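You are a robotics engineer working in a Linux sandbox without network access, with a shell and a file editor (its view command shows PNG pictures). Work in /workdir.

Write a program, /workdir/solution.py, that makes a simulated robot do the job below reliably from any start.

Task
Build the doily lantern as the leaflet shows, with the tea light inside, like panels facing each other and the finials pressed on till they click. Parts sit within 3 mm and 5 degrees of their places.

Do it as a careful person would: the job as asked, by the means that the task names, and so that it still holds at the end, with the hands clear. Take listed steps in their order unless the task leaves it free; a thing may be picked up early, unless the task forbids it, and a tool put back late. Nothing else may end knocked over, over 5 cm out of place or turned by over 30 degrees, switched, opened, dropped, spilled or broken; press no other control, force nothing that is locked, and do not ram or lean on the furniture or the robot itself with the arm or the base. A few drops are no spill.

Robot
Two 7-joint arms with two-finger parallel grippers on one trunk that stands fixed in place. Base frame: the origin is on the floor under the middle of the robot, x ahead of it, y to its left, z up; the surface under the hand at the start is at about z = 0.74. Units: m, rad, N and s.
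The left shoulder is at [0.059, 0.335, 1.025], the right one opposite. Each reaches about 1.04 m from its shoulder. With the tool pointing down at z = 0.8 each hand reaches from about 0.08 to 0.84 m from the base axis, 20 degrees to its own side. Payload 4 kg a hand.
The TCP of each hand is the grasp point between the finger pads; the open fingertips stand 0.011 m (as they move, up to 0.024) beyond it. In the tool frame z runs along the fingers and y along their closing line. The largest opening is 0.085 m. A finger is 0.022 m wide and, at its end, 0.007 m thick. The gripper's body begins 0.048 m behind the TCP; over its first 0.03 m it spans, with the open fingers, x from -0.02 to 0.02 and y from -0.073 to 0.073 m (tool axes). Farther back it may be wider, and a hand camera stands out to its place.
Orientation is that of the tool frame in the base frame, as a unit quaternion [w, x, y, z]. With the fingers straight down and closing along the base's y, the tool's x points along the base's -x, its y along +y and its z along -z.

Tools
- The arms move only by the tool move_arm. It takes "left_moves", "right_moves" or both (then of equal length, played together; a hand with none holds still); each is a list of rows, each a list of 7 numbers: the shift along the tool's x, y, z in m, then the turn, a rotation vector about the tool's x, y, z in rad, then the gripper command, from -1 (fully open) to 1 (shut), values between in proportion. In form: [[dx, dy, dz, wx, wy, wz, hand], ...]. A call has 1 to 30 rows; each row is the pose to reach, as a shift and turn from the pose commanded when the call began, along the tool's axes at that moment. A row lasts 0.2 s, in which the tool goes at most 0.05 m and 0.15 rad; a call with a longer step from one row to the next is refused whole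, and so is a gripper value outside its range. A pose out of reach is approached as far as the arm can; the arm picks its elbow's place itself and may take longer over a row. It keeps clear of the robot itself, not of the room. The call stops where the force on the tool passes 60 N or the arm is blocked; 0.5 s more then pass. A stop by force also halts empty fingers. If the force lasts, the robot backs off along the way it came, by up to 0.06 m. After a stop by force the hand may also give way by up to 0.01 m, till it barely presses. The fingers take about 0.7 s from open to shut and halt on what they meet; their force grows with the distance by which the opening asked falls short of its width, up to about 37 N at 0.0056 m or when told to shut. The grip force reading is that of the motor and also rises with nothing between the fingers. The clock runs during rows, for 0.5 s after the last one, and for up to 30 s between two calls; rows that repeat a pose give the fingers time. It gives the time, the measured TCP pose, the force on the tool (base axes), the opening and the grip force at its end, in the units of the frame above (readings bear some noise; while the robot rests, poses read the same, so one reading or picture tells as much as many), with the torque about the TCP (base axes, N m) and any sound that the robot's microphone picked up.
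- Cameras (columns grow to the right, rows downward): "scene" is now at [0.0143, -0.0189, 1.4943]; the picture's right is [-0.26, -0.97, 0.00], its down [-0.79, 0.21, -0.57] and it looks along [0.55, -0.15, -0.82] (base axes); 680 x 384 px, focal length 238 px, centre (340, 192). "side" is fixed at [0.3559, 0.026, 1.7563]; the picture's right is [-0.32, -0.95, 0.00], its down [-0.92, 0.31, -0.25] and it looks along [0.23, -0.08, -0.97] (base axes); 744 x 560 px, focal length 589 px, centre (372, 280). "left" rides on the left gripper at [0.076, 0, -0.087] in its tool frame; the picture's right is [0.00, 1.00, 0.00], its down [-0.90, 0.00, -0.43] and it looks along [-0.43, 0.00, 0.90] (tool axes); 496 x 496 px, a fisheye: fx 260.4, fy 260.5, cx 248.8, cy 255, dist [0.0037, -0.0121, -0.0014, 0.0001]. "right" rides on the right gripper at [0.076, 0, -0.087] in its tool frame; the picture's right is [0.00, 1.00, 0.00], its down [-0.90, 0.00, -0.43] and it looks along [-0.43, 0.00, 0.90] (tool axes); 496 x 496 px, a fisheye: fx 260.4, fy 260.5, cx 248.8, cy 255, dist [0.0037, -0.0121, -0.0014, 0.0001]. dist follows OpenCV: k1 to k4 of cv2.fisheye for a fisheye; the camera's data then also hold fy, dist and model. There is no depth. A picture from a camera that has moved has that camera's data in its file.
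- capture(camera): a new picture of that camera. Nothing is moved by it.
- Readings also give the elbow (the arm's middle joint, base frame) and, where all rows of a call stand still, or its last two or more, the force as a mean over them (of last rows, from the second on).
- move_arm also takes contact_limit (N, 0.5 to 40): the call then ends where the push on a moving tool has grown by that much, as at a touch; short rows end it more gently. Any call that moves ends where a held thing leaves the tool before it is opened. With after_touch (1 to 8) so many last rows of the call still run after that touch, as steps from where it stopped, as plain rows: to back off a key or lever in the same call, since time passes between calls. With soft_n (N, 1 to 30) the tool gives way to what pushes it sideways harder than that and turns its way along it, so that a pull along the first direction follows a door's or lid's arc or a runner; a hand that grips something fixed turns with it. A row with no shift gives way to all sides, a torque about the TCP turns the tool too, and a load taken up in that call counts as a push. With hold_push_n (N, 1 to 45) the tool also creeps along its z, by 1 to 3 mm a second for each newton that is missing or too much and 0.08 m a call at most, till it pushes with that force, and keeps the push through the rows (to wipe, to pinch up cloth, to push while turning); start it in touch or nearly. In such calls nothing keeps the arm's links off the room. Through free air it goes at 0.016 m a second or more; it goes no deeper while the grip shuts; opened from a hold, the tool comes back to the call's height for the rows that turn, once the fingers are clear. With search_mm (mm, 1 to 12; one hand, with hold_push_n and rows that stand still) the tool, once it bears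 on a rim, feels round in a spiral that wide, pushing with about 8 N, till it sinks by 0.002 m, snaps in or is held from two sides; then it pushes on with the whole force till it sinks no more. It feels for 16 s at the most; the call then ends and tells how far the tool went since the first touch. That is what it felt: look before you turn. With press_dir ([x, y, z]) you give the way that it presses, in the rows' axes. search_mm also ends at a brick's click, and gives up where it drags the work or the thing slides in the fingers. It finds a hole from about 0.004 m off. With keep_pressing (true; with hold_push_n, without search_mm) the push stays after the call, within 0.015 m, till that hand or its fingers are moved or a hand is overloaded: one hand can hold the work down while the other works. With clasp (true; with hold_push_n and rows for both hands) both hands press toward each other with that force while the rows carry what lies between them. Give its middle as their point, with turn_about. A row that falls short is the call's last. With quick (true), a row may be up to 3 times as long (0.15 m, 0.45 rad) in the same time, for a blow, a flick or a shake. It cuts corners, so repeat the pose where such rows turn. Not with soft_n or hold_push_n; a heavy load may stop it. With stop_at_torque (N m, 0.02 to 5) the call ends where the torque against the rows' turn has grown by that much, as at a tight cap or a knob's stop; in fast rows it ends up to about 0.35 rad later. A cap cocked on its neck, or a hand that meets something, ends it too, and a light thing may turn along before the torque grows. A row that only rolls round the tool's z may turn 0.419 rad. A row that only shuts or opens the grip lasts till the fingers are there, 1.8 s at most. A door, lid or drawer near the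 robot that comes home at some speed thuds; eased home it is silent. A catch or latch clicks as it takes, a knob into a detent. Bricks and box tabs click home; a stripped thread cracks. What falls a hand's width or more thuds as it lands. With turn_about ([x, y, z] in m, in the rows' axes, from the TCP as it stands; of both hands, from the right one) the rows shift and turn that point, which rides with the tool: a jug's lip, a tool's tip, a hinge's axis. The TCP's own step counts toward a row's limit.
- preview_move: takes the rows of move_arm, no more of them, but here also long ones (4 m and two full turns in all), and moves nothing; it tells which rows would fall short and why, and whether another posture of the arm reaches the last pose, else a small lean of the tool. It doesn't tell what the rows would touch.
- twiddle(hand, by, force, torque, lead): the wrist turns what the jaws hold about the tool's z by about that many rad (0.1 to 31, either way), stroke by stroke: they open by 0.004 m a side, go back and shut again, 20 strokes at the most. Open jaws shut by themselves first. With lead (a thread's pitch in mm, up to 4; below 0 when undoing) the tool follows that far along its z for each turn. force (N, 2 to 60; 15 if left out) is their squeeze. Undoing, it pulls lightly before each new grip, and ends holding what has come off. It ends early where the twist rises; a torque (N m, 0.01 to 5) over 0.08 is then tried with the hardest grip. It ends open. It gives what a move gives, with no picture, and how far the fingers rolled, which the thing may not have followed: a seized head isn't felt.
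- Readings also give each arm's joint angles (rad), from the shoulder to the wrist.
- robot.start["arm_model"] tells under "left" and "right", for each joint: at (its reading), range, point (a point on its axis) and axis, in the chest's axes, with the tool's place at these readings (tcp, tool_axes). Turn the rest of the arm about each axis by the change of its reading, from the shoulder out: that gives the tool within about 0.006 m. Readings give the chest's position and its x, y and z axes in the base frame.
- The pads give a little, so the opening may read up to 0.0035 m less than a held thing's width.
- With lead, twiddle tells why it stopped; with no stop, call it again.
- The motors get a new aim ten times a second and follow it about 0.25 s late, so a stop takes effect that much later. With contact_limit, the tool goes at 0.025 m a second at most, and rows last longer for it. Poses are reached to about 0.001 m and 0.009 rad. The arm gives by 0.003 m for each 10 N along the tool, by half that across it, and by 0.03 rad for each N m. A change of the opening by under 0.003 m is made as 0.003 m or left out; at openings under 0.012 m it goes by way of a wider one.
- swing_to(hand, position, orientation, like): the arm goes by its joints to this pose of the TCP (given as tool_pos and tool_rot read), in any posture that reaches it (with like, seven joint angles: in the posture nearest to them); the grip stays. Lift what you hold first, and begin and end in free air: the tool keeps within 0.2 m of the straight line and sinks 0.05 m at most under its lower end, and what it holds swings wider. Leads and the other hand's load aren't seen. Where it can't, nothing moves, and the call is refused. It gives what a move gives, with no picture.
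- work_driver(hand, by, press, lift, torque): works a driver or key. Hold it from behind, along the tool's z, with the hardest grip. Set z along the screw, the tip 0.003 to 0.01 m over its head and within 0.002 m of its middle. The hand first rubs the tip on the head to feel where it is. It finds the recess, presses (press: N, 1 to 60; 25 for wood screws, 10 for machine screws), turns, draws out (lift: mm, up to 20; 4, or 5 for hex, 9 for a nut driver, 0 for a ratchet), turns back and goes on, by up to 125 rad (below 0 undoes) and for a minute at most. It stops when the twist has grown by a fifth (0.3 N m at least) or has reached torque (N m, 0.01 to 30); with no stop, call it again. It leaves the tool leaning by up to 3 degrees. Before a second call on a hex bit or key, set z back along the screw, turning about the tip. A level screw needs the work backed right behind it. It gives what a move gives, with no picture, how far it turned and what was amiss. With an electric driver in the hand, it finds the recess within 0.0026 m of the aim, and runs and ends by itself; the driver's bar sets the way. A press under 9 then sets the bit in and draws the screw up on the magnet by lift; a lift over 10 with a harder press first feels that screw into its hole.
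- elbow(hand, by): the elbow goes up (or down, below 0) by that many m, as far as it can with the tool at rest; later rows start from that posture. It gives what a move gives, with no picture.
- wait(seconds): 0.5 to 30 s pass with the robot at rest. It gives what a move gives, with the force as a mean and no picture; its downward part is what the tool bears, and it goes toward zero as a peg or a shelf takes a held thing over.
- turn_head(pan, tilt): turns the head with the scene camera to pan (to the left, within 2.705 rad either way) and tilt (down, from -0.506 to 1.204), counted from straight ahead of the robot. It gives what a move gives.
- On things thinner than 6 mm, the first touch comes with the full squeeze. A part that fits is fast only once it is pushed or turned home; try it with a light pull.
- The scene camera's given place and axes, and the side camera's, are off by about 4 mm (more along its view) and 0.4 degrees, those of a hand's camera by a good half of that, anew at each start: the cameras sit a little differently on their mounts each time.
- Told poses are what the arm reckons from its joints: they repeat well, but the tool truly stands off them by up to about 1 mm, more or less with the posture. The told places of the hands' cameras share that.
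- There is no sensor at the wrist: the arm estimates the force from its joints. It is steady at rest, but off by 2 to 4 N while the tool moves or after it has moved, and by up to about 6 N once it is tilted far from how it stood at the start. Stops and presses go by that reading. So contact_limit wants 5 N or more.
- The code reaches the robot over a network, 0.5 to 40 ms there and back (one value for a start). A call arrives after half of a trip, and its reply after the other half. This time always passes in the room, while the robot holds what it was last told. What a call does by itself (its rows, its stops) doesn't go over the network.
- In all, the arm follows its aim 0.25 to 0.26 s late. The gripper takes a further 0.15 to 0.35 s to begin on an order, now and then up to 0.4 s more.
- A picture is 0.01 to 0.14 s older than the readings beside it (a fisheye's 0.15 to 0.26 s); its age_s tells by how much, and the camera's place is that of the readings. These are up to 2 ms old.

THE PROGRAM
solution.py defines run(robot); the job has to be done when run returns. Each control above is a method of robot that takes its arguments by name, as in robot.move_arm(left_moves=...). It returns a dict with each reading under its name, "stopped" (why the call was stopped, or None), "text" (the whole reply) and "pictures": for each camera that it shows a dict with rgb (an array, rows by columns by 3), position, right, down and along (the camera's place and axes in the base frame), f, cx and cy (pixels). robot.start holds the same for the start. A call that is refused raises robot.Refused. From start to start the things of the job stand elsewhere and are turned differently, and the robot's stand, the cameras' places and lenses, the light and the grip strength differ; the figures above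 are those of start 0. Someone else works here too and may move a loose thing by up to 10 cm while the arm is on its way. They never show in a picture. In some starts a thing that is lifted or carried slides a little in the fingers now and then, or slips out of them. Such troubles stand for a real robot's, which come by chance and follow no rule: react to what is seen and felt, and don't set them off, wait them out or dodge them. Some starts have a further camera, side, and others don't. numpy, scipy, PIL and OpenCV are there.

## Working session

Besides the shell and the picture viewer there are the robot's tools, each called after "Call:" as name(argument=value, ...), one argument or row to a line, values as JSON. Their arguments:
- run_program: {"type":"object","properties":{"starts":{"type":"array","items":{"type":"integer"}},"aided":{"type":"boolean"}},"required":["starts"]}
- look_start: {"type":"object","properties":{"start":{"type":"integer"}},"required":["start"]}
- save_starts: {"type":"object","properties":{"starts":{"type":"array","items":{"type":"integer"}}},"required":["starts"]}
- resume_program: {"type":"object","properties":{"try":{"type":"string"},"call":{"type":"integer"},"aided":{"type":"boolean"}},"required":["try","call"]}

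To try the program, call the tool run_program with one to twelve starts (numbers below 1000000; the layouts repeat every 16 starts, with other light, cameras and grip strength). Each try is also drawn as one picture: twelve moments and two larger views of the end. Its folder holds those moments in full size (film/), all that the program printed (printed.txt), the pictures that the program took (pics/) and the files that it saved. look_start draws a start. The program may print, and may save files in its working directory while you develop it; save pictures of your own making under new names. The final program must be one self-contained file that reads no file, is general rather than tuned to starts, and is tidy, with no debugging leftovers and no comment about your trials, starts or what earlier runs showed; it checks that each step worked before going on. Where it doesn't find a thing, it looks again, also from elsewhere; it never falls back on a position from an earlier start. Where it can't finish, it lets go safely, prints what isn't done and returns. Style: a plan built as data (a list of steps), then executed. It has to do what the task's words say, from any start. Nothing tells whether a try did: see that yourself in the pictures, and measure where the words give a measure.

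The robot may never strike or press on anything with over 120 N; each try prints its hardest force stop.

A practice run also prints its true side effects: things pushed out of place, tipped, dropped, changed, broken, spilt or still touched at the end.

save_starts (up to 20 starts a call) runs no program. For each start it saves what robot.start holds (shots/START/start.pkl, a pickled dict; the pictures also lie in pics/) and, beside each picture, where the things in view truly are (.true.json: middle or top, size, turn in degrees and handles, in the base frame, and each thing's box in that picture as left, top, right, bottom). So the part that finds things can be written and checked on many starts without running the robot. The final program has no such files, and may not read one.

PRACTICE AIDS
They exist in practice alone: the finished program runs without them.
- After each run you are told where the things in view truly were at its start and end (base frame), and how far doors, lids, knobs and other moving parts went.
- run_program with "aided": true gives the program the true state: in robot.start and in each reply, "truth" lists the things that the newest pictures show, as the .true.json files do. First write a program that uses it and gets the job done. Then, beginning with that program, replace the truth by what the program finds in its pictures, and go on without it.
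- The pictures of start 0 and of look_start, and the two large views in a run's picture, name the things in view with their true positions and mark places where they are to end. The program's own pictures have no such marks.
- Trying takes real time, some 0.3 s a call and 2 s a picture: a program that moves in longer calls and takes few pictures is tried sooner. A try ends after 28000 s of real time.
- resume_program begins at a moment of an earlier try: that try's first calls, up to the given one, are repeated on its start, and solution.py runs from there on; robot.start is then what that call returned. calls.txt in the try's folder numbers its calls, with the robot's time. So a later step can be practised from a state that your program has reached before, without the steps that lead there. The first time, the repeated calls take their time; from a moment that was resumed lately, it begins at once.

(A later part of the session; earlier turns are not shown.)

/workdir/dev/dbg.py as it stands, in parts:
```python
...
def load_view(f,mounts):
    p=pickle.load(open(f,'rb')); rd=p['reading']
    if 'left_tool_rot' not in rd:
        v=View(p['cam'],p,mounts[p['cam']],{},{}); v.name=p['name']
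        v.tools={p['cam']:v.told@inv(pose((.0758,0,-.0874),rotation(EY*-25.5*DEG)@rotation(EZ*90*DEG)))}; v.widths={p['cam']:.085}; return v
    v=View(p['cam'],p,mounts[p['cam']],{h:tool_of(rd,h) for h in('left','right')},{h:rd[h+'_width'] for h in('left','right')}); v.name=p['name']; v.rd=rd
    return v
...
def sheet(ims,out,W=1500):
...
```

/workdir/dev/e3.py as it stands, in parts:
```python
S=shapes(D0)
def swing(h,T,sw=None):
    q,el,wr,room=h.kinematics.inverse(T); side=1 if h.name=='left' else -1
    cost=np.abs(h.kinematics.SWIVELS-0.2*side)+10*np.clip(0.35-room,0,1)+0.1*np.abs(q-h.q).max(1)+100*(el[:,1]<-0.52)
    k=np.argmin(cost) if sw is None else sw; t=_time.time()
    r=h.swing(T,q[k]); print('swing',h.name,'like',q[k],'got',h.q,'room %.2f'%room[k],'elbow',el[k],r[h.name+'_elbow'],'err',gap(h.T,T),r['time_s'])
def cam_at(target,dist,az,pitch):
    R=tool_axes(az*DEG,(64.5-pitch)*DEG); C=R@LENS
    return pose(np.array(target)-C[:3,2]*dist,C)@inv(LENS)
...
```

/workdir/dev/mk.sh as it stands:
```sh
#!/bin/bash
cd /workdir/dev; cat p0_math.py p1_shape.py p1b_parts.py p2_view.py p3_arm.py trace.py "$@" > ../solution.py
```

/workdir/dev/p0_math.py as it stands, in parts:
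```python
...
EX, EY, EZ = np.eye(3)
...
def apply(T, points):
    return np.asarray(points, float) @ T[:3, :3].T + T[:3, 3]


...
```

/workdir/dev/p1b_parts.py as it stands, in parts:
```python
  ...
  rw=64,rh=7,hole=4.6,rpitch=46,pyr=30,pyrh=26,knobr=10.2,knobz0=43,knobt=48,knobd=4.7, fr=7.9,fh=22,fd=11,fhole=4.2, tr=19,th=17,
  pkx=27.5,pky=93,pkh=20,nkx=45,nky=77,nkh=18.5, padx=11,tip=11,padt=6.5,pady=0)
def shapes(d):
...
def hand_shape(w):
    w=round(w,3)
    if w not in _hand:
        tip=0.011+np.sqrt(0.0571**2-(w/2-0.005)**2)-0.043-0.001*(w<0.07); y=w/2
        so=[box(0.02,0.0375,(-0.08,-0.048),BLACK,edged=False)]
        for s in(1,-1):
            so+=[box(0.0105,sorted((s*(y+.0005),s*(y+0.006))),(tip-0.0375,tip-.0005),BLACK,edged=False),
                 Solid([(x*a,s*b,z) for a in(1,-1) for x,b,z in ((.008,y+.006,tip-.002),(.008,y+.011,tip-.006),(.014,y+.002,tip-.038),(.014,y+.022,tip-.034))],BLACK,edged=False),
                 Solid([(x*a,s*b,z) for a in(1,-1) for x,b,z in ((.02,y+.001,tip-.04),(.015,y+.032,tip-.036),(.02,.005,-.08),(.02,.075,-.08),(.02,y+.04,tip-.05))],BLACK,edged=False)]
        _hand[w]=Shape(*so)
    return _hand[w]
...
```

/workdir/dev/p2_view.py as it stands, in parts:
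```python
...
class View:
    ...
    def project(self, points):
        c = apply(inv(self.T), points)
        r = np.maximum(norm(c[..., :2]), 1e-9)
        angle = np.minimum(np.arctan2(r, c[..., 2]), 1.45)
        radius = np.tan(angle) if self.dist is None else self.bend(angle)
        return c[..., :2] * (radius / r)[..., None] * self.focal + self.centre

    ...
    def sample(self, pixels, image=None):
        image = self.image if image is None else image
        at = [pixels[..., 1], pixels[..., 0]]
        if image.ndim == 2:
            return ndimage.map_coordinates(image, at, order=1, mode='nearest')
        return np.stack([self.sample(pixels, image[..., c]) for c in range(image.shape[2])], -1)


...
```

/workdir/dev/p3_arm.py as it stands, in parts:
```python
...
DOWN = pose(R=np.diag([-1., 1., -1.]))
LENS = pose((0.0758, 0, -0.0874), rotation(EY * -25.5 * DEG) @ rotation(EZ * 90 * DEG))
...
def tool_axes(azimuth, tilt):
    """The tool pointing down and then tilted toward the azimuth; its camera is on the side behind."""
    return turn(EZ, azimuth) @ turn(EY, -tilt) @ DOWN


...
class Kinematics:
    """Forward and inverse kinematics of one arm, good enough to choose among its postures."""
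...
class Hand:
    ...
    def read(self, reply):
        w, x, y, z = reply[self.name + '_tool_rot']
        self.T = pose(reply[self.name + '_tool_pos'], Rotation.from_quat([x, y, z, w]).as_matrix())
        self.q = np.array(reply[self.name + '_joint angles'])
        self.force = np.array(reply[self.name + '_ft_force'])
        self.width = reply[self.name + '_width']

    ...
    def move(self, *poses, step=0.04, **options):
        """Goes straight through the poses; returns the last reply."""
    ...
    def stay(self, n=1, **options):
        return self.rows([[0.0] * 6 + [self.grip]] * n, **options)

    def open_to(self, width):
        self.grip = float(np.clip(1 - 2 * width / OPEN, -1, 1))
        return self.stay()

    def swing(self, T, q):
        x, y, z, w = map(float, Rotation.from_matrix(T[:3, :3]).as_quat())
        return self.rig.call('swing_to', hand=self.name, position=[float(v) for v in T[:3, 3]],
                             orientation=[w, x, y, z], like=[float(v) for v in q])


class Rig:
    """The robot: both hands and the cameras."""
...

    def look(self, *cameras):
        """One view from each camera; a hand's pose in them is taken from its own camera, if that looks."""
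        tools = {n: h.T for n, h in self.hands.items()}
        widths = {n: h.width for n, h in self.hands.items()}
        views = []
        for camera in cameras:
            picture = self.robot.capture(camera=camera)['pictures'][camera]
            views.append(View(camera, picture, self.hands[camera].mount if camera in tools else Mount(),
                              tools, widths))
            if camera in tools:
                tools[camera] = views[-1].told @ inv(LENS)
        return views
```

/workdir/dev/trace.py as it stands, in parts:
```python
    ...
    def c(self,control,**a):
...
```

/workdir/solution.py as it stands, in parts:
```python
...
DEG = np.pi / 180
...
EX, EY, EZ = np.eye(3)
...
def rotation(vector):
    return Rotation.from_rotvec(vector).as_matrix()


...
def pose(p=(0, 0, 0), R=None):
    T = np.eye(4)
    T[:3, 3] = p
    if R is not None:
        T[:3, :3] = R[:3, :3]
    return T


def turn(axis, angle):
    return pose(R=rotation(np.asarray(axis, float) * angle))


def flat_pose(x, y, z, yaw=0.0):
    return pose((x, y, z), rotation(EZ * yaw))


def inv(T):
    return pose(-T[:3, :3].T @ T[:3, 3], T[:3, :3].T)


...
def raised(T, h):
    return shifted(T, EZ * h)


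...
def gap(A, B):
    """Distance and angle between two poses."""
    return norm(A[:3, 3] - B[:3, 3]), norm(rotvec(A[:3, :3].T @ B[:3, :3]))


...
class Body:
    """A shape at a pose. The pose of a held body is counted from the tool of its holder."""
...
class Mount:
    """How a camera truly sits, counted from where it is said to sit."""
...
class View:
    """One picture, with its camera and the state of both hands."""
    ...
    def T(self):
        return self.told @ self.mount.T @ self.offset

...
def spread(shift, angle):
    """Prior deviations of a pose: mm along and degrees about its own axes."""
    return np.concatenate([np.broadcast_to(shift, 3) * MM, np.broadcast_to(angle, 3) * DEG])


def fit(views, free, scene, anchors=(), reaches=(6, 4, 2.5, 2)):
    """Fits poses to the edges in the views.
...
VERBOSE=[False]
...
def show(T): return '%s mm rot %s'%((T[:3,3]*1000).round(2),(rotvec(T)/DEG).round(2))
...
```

View /tmp/m.png

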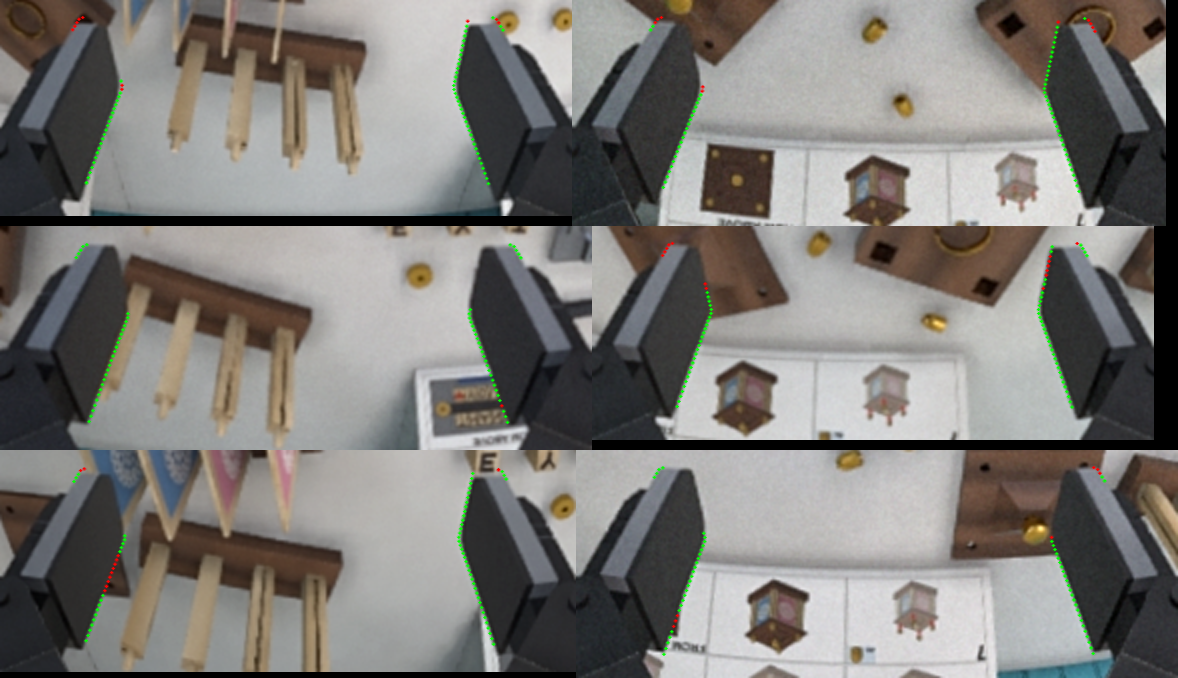

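```bash
cd /workdir
python3 - <<'EOF'
s=open('/workdir/dev/p3_arm.py').read()
a=s.index('    def look(self'); s=s[:a]+'''    def look(self, *cameras):
        """One view from each of the cameras."""
        tools = {n: h.T for n, h in self.hands.items()}
        widths = {n: h.width for n, h in self.hands.items()}
        views = []
        for camera in cameras:
            picture = self.robot.capture(camera=camera)['pictures'][camera]
            view = View(camera, picture, self.hands[camera].mount if camera in tools else Mount(), tools, widths)
            if camera in tools:
                hand = self.hands[camera]
                tools[camera] = hand.T = pose(hand.T[:3, 3], view.told @ inv(LENS))
                view.told = hand.T @ LENS
            views.append(view)
        return views


'''
open('/workdir/dev/p3_arm.py','w').write(s)
s=open('/workdir/dev/p1b_parts.py').read()
s=s.replace("padx=11,tip=11,padt=6.5","padx=10.6,tip=8,padt=7.1").replace("(tip-0.0375,tip-.0005)","(tip-0.0375,tip-.004)").replace("(.008,y+.006,tip-.002),(.008,y+.011,tip-.006)","(.008,y+.006,tip-.006),(.008,y+.011,tip-.009)")
open('/workdir/dev/p1b_parts.py','w').write(s)
s=open('/workdir/dev/e3.py').read()
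open('/workdir/dev/eh.py','w').write(s[:s.index('def run')].replace("; print('swing'","; 0 and print('swing'")+'''
def settle(h,T,tol=.0005):
    for i in range(3):
        if gap(h.T,T)[0]<tol: break
        h.move(T)
''')
EOF
cat > dev/e4.py <<'EOF'
def run(robot):
    rig=Rig(robot); L,R=rig.hands['left'],rig.hands['right']
    L.mount.T=pose((.0009,-.0012,-.0004),rotation(np.array([-.54,.09,.18])*DEG)); R.mount.T=pose((.0035,.0002,.0033),rotation(np.array([-.2,.1,-.04])*DEG))
    VERBOSE[0]=True
    swing(R,pose((.4,-.35,1.05),DOWN))
    G=pose((.6635,.0705,.868),tool_axes(-11.5*DEG,20*DEG))
    swing(L,raised(G,.13)); L.open_to(.032); L.move(raised(G,.05)); rig.look('left'); L.move(G,step=.02); settle(L,G); L.open_to(0); L.stay(2); rig.look('left')
    L.move(raised(G,.03),step=.01); L.move(raised(G,.17)); 
    swing(L,pose((.48,.05,1.05),tool_axes(-49*DEG,20*DEG)))
    swing(R,cam_at((.48,.05,.935),.16,41,0)); rig.look('left','right')
    swing(R,cam_at((.48,.05,.935),.16,70,-15)); rig.look('right')
    swing(R,cam_at((.48,.05,1.03),.2,41,5)); rig.look('right')
    swing(R,pose((.4,-.35,1.05),DOWN))
    base=Body('base',S['base'],flat_pose(.627,-.1035,.74,-49*DEG))
    post=Body('post',S['post'],inv(G)@flat_pose(.6635,.0705,.745,-11.5*DEG),'left')
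    goal=lambda h: base.T@pose((-.046,.046,.028+h))
    swing(L,goal(.10)@inv(post.T)); L.move(goal(.012)@inv(post.T))
    swing(R,cam_at(goal(.04)[:3,3],.24,41,35))
    V=rig.look('left','right'); T0=post.T.copy()
    q=fit(V,{base:spread((3,3,1.5),(.2,.2,2)),post:spread(2,1),V[1]:spread(2,.3)},[]); print(q.values(),show(base.T),show(inv(T0)@post.T),show(V[1].offset))
    L.move(goal(.003)@inv(post.T)); settle(L,goal(.003)@inv(post.T)); print('rel',show(inv(goal(0))@L.T@post.T))
    L.move(goal(-.03)@inv(post.T),step=.004,contact_limit=8); print('rel',show(inv(goal(0))@L.T@post.T)); L.stay(2)
    rig.look('left','right'); L.open_to(.032); L.stay(2)
    V=rig.look('left','right'); p2=Body('post',S['post'],L.T@post.T)
    q=fit(V,{base:spread((3,3,1.5),(.2,.2,2)),p2:spread(2,1),V[1]:spread(2,.3)},[]); print(q.values(),show(base.T),show(inv(goal(0))@p2.T))
    L.move(raised(L.T,.1)); R.move(raised(R.T,.1)); swing(R,pose((.4,-.35,1.05),DOWN))
    # a panel
    P=flat_pose(.55,.044,.799,-7*DEG)@turn(EX,3.5*DEG)@pose((0,0,-.0545)); G=P@pose((0,0,.11))@DOWN
    swing(L,raised(G,.13)); L.open_to(.02); L.move(G,step=.02); L.open_to(0); L.stay(2); rig.look('left'); L.move(G@pose((0,0,-.03)),step=.01); L.move(raised(G,.17))
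    swing(L,pose((.48,.1,1.05),tool_axes(-20*DEG,0)))
    swing(R,cam_at((.48,.1,.98),.17,70,0)); rig.look('left','right')
    swing(R,cam_at((.48,.1,.96),.17,30,-10)); rig.look('right')
    swing(R,pose((.4,-.35,1.05),DOWN))
    swing(L,raised(G,.17)); L.move(G@pose((0,0,-.03))); L.move(G,step=.005,contact_limit=8); L.open_to(.02); L.move(raised(G,.1))
EOF
dev/mk.sh eh.py e4.py
```

```text
(no output)
```

Call:
run_program(
  starts=[0],
)

```text
start 0: the program ran to its end; ended at 157 s after 61 calls; force stops 0; side effects: none; picture: runs/005_start0/film.png
truly, at the start (base frame, m): lantern base middle [0.626, -0.103, 0.757], turned 41.0 degrees; lantern post middle [0.692, 0.212, 0.819], turned 79.0 degrees; lantern post middle [0.682, 0.165, 0.819], turned 79.0 degrees; lantern post middle [0.673, 0.117, 0.819], turned -11.0 degrees; lantern post middle [0.663, 0.07, 0.819], turned -101.0 degrees; tea light middle [0.368, -0.041, 0.758], turned 164.0 degrees; doily panel middle [0.564, 0.157, 0.799], turned -7.0 degrees; doily panel middle [0.555, 0.082, 0.799], turned -7.0 degrees; doily panel middle [0.56, 0.119, 0.799], turned -7.0 degrees; doily panel middle [0.55, 0.044, 0.799], turned -7.0 degrees; lantern roof middle [0.591, -0.419, 0.764], turned -133.0 degrees; brass finial middle [0.64, -0.275, 0.748], turned -36.0 degrees; brass finial middle [0.48, -0.257, 0.748], turned 160.0 degrees; brass finial middle [0.472, -0.056, 0.748], turned -75.0 degrees; brass finial middle [0.724, -0.247, 0.748], turned 25.0 degrees; panel rack middle [0.558, 0.103, 0.749], turned -97.0 degrees
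truly, at the end (base frame, m): lantern base middle [0.626, -0.103, 0.757], turned 41.0 degrees; lantern post middle [0.692, 0.212, 0.819], turned 79.0 degrees; lantern post middle [0.682, 0.165, 0.819], turned 79.0 degrees; lantern post middle [0.673, 0.117, 0.819], turned -11.0 degrees; lantern post middle [0.63, -0.038, 0.822], turned -139.0 degrees; tea light middle [0.368, -0.041, 0.758], turned 164.0 degrees; doily panel middle [0.565, 0.157, 0.799], turned -7.0 degrees; doily panel middle [0.555, 0.081, 0.799], turned -7.0 degrees; doily panel middle [0.56, 0.119, 0.799], turned -7.0 degrees; doily panel middle [0.551, 0.049, 0.799], turned -7.0 degrees; lantern roof middle [0.591, -0.419, 0.764], turned -133.0 degrees; brass finial middle [0.64, -0.275, 0.748], turned -36.0 degrees; brass finial middle [0.48, -0.257, 0.748], turned 160.0 degrees; brass finial middle [0.472, -0.056, 0.748], turned -75.0 degrees; brass finial middle [0.724, -0.247, 0.748], turned 25.0 degrees; panel rack middle [0.558, 0.103, 0.749], turned -97.0 degrees
  0.32  0.07]
#32 t=86 L move_ n2 d=[0.0, 0.0, 0.0]  -> p=[630.8, -38.0, 871.4] F=[-0.9, -1.9, -0.3] w=17.9 g=36.7 
#35 t=87 L move_ n1 d=[0.0, 0.0, 0.0]  -> p=[630.4, -38.0, 871.1] F=[-0.3, -1.8, 0.1] w=32.0 g=0.1 
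#36 t=88 L move_ n2 d=[0.0, 0.0, 0.0]  -> p=[630.4, -37.9, 871.1] F=[-0.3, -1.8, 0.0] w=32.0 g=0.1 
dict_values([(np.float64(0.9978768577494692), 471), (np.float64(0.9308176100628931), 159)]) [ 625.48 -101.73  740.24] mm rot [  0.04  -0.06 -49.04] [ -0.2   -0.3  -19.87] mm rot [-0.13  0.15 -0.03]
#39 t=89 L move_ n3 d=[-33.8, -0.1, -94.1]  -> p=[630.4, -37.4, 971.6] F=[-0.5, -0.9, -0.6] w=32.0 g=0.1 
#40 t=90 R move_ n3 d=[-49.1, -0.1, -87.1]  -> p=[565.2, -96.1, 1007.3] F=[-1.2, -0.6, -0.2] w=85.1 g=0.1 
#41 t=93 R swing   -> p=[399.5, -350.0, 1049.7] F=[-1.4, 0.0, -0.2] w=85.1 g=0.0 
#42 t=109 L swing   -> p=[550.1, 40.4, 984.4] F=[-1.3, -0.6, 0.9] w=32.0 g=0.1 
#43 t=110 L move_ n1 d=[0.0, 0.0, 0.0]  -> p=[550.0, 40.4, 984.4] F=[-1.3, -0.6, 0.9] w=20.0 g=0.1 
#44 t=112 L move_ n7 d=[0.7, -7.6, 129.8]  -> p=[549.4, 41.2, 854.4] F=[-2.1, -2.3, 1.6] w=20.0 g=0.1 
#45 t=113 L move_ n1 d=[0.0, 0.0, 0.0]  -> p=[549.4, 41.2, 854.3] F=[-2.1, -2.3, 1.5] w=2.9 g=31.7 
#46 t=114 L move_ n2 d=[0.0, 0.0, 0.0]  -> p=[549.4, 41.2, 854.3] F=[-2.1, -2.3, 1.5] w=2.9 g=31.6 
#48 t=115 L move_ n4 d=[-0.2, -0.5, -30.1]  -> p=[548.8, 38.6, 884.9] F=[-0.5, -1.7, 0.6] w=2.9 g=31.8 
#49 t=116 L move_ n4 d=[-0.3, 10.5, -139.1]  -> p=[549.8, 41.0, 1024.7] F=[1.7, -2.4, -0.4] w=2.9 g=31.2 
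#50 t=118 L swing   -> p=[479.8, 100.0, 1049.9] F=[-0.1, -1.2, 0.1] w=2.9 g=31.9 
#51 t=128 R swing   -> p=[459.6, 44.9, 1011.1] F=[-0.1, 1.2, -0.2] w=85.1 g=0.2 
#54 t=141 R swing   -> p=[425.1, 68.8, 980.5] F=[-1.5, -0.3, 0.9] w=85.1 g=0.1 
#56 t=149 R swing   -> p=[400.0, -350.0, 1049.9] F=[-1.8, 0.6, -1.9] w=85.1 g=0.1 
#57 t=151 L swing   -> p=[549.6, 40.6, 1024.6] F=[-0.6, -2.6, 0.1] w=2.9 g=31.9 
#58 t=152 L move_ n4 d=[0.6, -10.0, 139.9]  -> p=[549.2, 39.2, 884.2] F=[-0.5, -0.8, 2.0] w=2.9 g=31.8 
#59 t=154 L move_ n6 d=[-0.2, -0.4, 29.8] {'contact_limit': 8} -> p=[548.6, 39.7, 867.7] F=[-1.5, -2.5, 1.8] w=2.9 g=31.6 stopped in row 6 (left hand): the force on the tool changed by as much as was asked; the commanded pose now lies on the row's line, as far along as the tool got
#60 t=156 L move_ n1 d=[0.0, 0.0, 0.0]  -> p=[548.6, 39.6, 867.7] F=[-1.5, -2.5, 1.9] w=20.0 g=0.0 
#61 t=157 L move_ n3 d=[-0.5, 6.3, -86.5]  -> p=[550.0, 40.9, 954.8] F=[-1.1, -0.8, -0.3] w=20.0 g=0.2
```

```bash
cd /workdir; cat runs/005*/printed.txt | cut -c1-260 | sed 's/np.float64//g' | grep -v swing | head -30; ls runs/005*/ | tr '\n' ' '
```

```text
#3 t=6 L move_ n1 d=[0.0, 0.0, 0.0]  -> p=[663.4, 70.4, 998.0] F=[-0.5, -1.2, -0.1] w=31.7 g=0.1 
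#4 t=7 L move_ n3 d=[27.3, 0.0, 75.2]  -> p=[663.1, 70.6, 917.4] F=[-1.4, -3.4, 1.4] w=31.7 g=0.0 
#6 t=8 L move_ n3 d=[16.5, -0.1, 46.6]  -> p=[663.9, 69.7, 869.3] F=[-2.4, -2.1, -0.7] w=31.7 g=0.0 
#7 t=9 L move_ n1 d=[1.0, 0.7, 1.0]  -> p=[663.2, 71.6, 867.6] F=[-2.6, -0.7, -0.5] w=31.7 g=0.1 
#8 t=10 L move_ n1 d=[-0.6, -1.0, -0.2]  -> p=[663.9, 69.7, 867.7] F=[-2.1, -1.9, 0.5] w=31.7 g=0.0 
#9 t=10 L move_ n1 d=[0.4, 0.7, -0.5]  -> p=[664.0, 70.5, 867.4] F=[-2.3, -2.5, -0.1] w=31.7 g=0.1 
#10 t=11 L move_ n1 d=[0.0, 0.0, 0.0]  -> p=[663.4, 70.7, 868.5] F=[-0.5, -3.4, -0.6] w=17.9 g=36.9 
#11 t=12 L move_ n2 d=[0.0, 0.0, 0.0]  -> p=[663.3, 70.7, 868.4] F=[-0.5, -3.4, -0.6] w=17.9 g=36.5 
#13 t=14 L move_ n3 d=[-10.3, -0.1, -27.7]  -> p=[663.7, 70.9, 897.0] F=[-0.9, -4.1, -1.1] w=17.9 g=36.5 
#14 t=15 L move_ n4 d=[-48.2, -0.3, -132.5]  -> p=[662.7, 70.4, 1038.4] F=[-1.0, -1.8, -4.0] w=17.9 g=36.9 
#25 t=78 L move_ n3 d=[29.5, 0.3, 82.3]  -> p=[631.8, -39.0, 904.1] F=[-0.8, -1.4, -0.2] w=17.9 g=36.8 
dict_values([((0.9941060903732809), 509), ((0.9285714285714286), 182)]) [ 625.46 -102.19  740.08] mm rot [  0.06   0.04 -49.04] [-0.24 -0.    0.35] mm rot [-0.1  -0.09 -0.23] [ 0.14 -0.1   0.41] mm rot [ 0.26 -0.01 -0.03]
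#29 t=82 L move_ n1 d=[5.0, -0.9, 8.7]  -> p=[629.9, -38.4, 893.6] F=[0.7, -0.8, -1.4] w=17.9 g=36.3 
#30 t=82 L move_ n1 d=[0.1, 0.5, -0.2]  -> p=[630.5, -37.7, 893.7] F=[0.0, -0.5, -0.5] w=17.9 g=37.0 
rel [-0.2   1.17  2.9 ] mm rot [ 0.36  0.1  -0.02]
#31 t=85 L move_ n9 d=[11.2, -0.7, 30.9] {'contact_limit': 8} -> p=[630.8, -38.0, 871.4] F=[-0.9, -1.9, 0.0] w=17.9 g=36.9 stopped in row 9 (left hand): the force on the tool changed by as much as was asked; the commanded pose now lies on the row's line, as fa
rel [ -0.23   0.39 -19.4 ] mm rot [-0.01  0.32  0.07]
#32 t=86 L move_ n2 d=[0.0, 0.0, 0.0]  -> p=[630.8, -38.0, 871.4] F=[-0.9, -1.9, -0.3] w=17.9 g=36.7 
#35 t=87 L move_ n1 d=[0.0, 0.0, 0.0]  -> p=[630.4, -38.0, 871.1] F=[-0.3, -1.8, 0.1] w=32.0 g=0.1 
#36 t=88 L move_ n2 d=[0.0, 0.0, 0.0]  -> p=[630.4, -37.9, 871.1] F=[-0.3, -1.8, 0.0] w=32.0 g=0.1 
dict_values([((0.9978768577494692), 471), ((0.9308176100628931), 159)]) [ 625.48 -101.73  740.24] mm rot [  0.04  -0.06 -49.04] [ -0.2   -0.3  -19.87] mm rot [-0.13  0.15 -0.03]
#39 t=89 L move_ n3 d=[-33.8, -0.1, -94.1]  -> p=[630.4, -37.4, 971.6] F=[-0.5, -0.9, -0.6] w=32.0 g=0.1 
#40 t=90 R move_ n3 d=[-49.1, -0.1, -87.1]  -> p=[565.2, -96.1, 1007.3] F=[-1.2, -0.6, -0.2] w=85.1 g=0.1 
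#43 t=110 L move_ n1 d=[0.0, 0.0, 0.0]  -> p=[550.0, 40.4, 984.4] F=[-1.3, -0.6, 0.9] w=20.0 g=0.1 
#44 t=112 L move_ n7 d=[0.7, -7.6, 129.8]  -> p=[549.4, 41.2, 854.4] F=[-2.1, -2.3, 1.6] w=20.0 g=0.1 
#45 t=113 L move_ n1 d=[0.0, 0.0, 0.0]  -> p=[549.4, 41.2, 854.3] F=[-2.1, -2.3, 1.5] w=2.9 g=31.7 
#46 t=114 L move_ n2 d=[0.0, 0.0, 0.0]  -> p=[549.4, 41.2, 854.3] F=[-2.1, -2.3, 1.5] w=2.9 g=31.6 
#48 t=115 L move_ n4 d=[-0.2, -0.5, -30.1]  -> p=[548.8, 38.6, 884.9] F=[-0.5, -1.7, 0.6] w=2.9 g=31.8 
#49 t=116 L move_ n4 d=[-0.3, 10.5, -139.1]  -> p=[549.8, 41.0, 1024.7] F=[1.7, -2.4, -0.4] w=2.9 g=31.2 
#58 t=152 L move_ n4 d=[0.6, -10.0, 139.9]  -> p=[549.2, 39.2, 884.2] F=[-0.5, -0.8, 2.0] w=2.9 g=31.8 
calls.txt film film.png pics printed.txt solution.py trace.txt v005_left.pkl v012_left.pkl v017_left.pkl v018_right.pkl v020_right.pkl v022_right.pkl v027_left.pkl v028_right.pkl v033_left.pkl v034_right.pkl v037_left.pkl v038_right.pkl v047_left.pkl v052_left.pkl v053_right.pkl v055_right.pkl 
```

```bash
cd /workdir; cat > /tmp/a.py <<'EOF'
exec(open('/workdir/dev/g1.py').read())
V={v.id:v for v in lvs('005')}
def crop(i,c,sc): v=V[i]; return cv2.resize(np.clip(v.image[c[1]:c[3],c[0]:c[2],::-1]*190,0,255).astype(np.uint8),None,fx=sc,fy=sc,interpolation=cv2.INTER_CUBIC)
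sheet([crop(18,(200,215,300,335),4),crop(20,(200,215,300,335),4),crop(22,(200,200,300,320),4),crop(38,(190,220,310,340),4),crop(53,(150,150,350,350),2.5),crop(27,(150,100,350,400),1.7),crop(28,(130,120,370,370),2),crop(52,(190,150,310,400),2)],'/tmp/m.png',1700)
EOF
python3 /tmp/a.py
```

```text
(no output)
```

View /tmp/m.png

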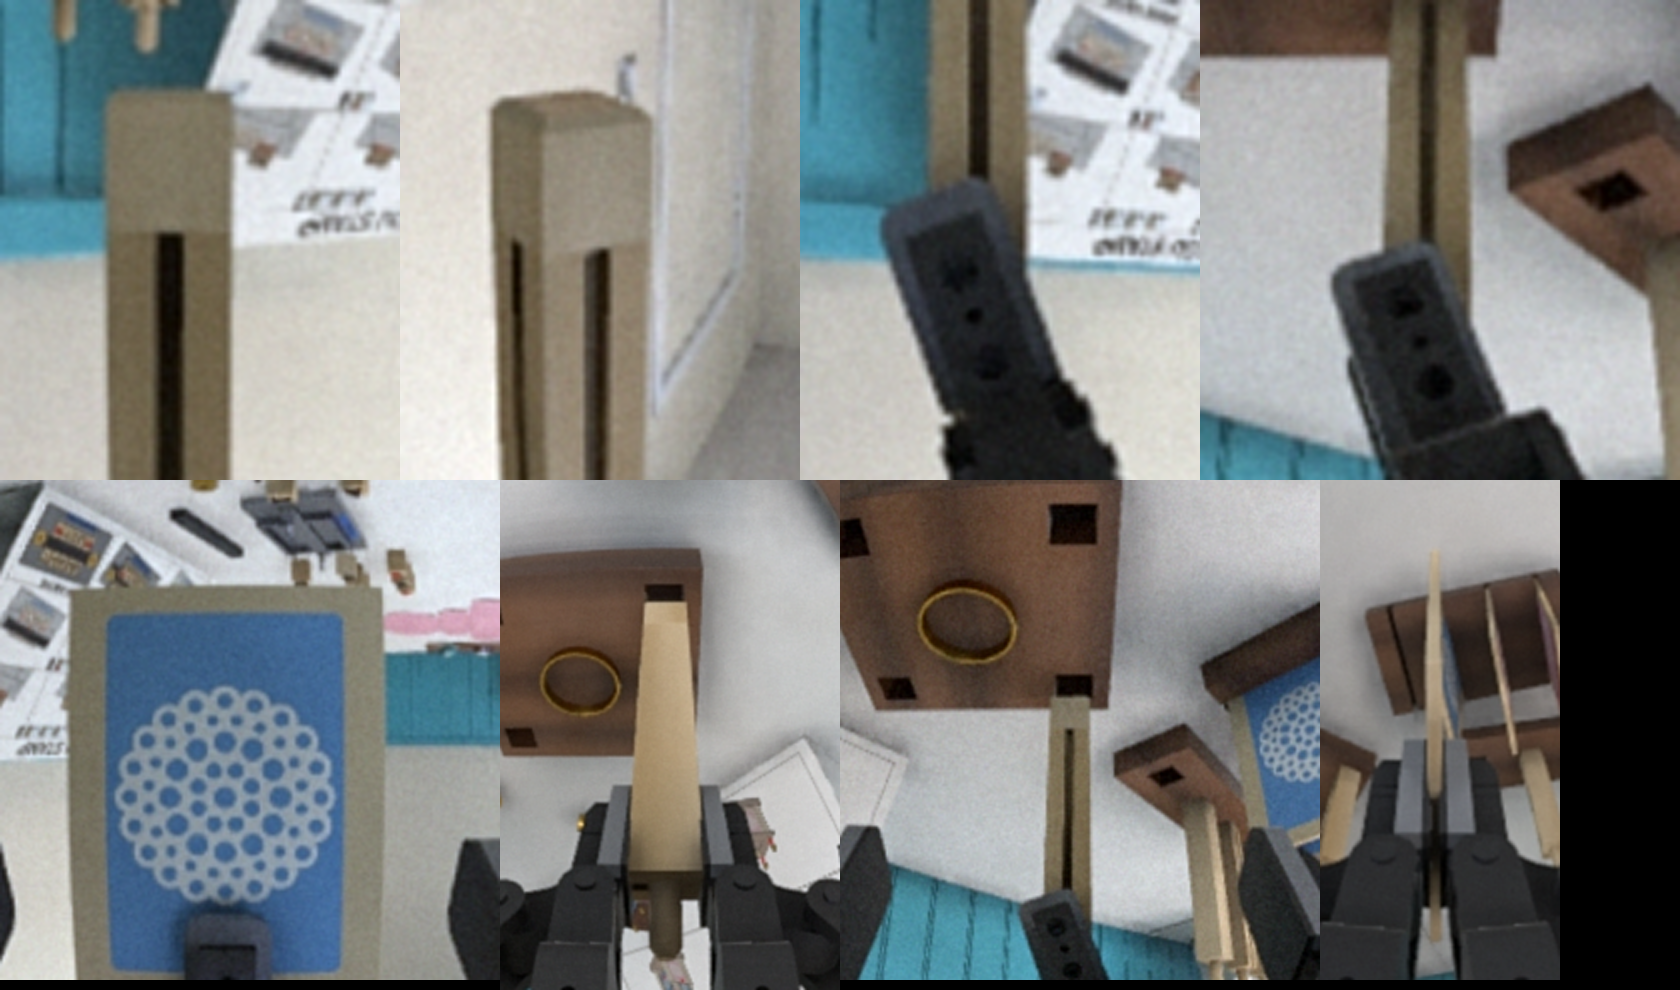

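```bash
cd /workdir
cat > /tmp/a.py <<'EOF'
exec(open('/workdir/dev/g1.py').read())
M={'right':Mount()}; M['right'].T=pose((.0035,.0002,.0033),rotation(np.array([-.2,.1,-.04])*DEG))
ims=[]
for n,T,ax in(('gripside',pose((.45,.1,1.),DOWN),0),('grip85',pose((.4499,.1008,1.),turn(EZ,-86.3*DEG)@DOWN),1),('grip30',pose((.4499,.1008,1.),turn(EZ,-86.3*DEG)@DOWN),1),('grip0',pose((.4499,.1008,1.),turn(EZ,-86.3*DEG)@DOWN),1)):
    v=load_view(f'runs/003_start0/{n}.pkl',M)
    a=np.arange(-.09,.12 if ax==0 else .09,.0005); z=np.arange(.04,-.22,-.0005); Z,A=np.meshgrid(z,a,indexing='ij')
    P=np.zeros(A.shape+(3,)); P[...,ax]=A; P[...,2]=Z
    im=np.clip(v.sample(v.project(apply(T,P)))[:,:,::-1]**.6*220,0,255).astype(np.uint8).copy()
    for t in np.arange(-.08,.12,.02): cv2.line(im,(int((t+.09)/.0005),0),(int((t+.09)/.0005),600),(0,0,255) if abs(t)<1e-6 else (0,200,200),1)
    for t in np.arange(.04,-.22,-.02): cv2.line(im,(0,int((.04-t)/.0005)),(600,int((.04-t)/.0005)),(0,0,255) if abs(t)<1e-6 else (0,200,200),1)
    ims.append(im)
sheet(ims,'/tmp/m.png',1600)
EOF
python3 /tmp/a.py
```

```text
(no output)
```

View /tmp/m.png

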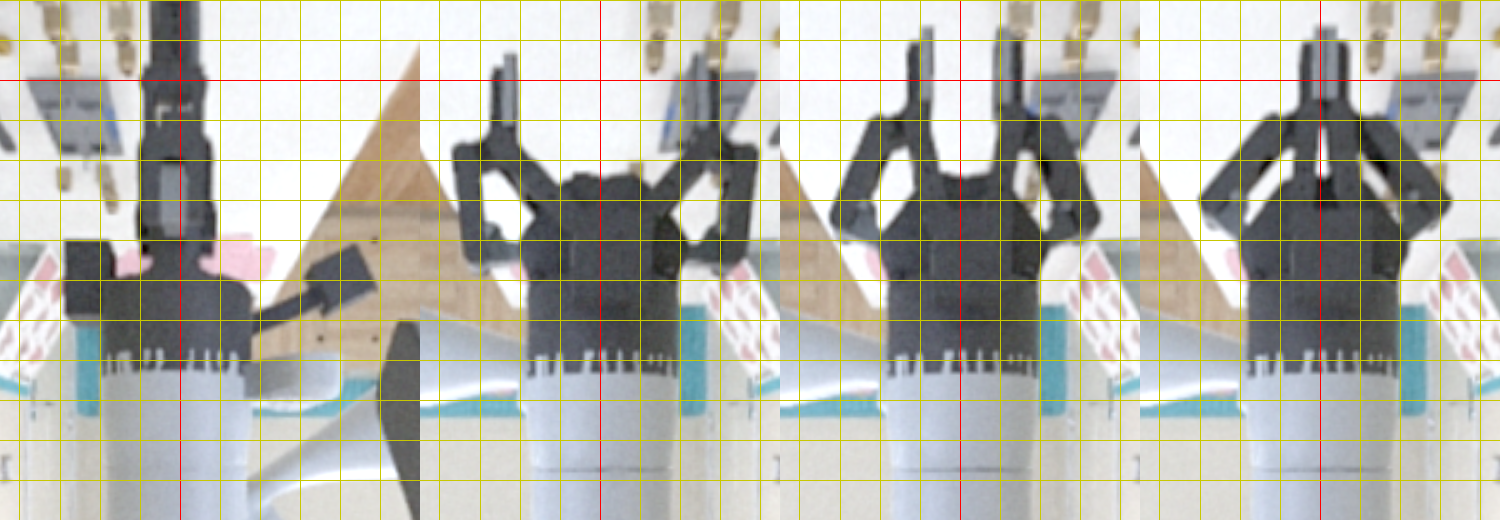

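```bash
cd /workdir; ls -la dev runs; wc -l dev/*.py
```

```text
dev:
total 88
drwxr-xr-x 2 agent agent 4096 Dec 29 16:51 .
drwxr-xr-x 7 agent agent 4096 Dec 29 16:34 ..
-rw-r--r-- 1 agent agent 2686 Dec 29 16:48 dbg.py
-rw-r--r-- 1 agent agent 1197 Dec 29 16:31 e1.py
-rw-r--r-- 1 agent agent 1801 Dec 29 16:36 e2.py
-rw-r--r-- 1 agent agent 1945 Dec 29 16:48 e3.py
-rw-r--r-- 1 agent agent 2612 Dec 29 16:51 e4.py
-rw-r--r-- 1 agent agent  694 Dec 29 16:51 eh.py
-rw-r--r-- 1 agent agent 2370 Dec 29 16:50 g1.py
-rw-r--r-- 1 agent agent 2420 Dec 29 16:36 lib0.py
-rwxr-xr-x 1 agent agent  121 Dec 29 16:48 mk.sh
-rw-r--r-- 1 agent agent  629 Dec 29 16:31 mont.py
-rw-r--r-- 1 agent agent 1691 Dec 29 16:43 p0_math.py
-rw-r--r-- 1 agent agent 4490 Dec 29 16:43 p1_shape.py
-rw-r--r-- 1 agent agent 2903 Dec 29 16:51 p1b_parts.py
-rw-r--r-- 1 agent agent 9231 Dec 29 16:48 p2_view.py
-rw-r--r-- 1 agent agent 6773 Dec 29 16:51 p3_arm.py
-rw-r--r-- 1 agent agent 1854 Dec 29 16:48 trace.py

runs:
total 24
drwxr-xr-x 6 agent agent 4096 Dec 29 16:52 .
drwxr-xr-x 7 agent agent 4096 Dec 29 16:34 ..
drwxr-xr-x 4 agent agent 4096 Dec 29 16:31 002_start0
drwxr-xr-x 4 agent agent 4096 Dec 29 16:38 003_start0
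drwxr-xr-x 4 agent agent 4096 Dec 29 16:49 004_start0
drwxr-xr-x 4 agent agent 4096 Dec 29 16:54 005_start0
   49 dev/dbg.py
   19 dev/e1.py
   27 dev/e2.py
   35 dev/e3.py
   34 dev/e4.py
   14 dev/eh.py
   36 dev/g1.py
   47 dev/lib0.py
   14 dev/mont.py
   87 dev/p0_math.py
   95 dev/p1_shape.py
   35 dev/p1b_parts.py
  175 dev/p2_view.py
  154 dev/p3_arm.py
   33 dev/trace.py
  854 total
```

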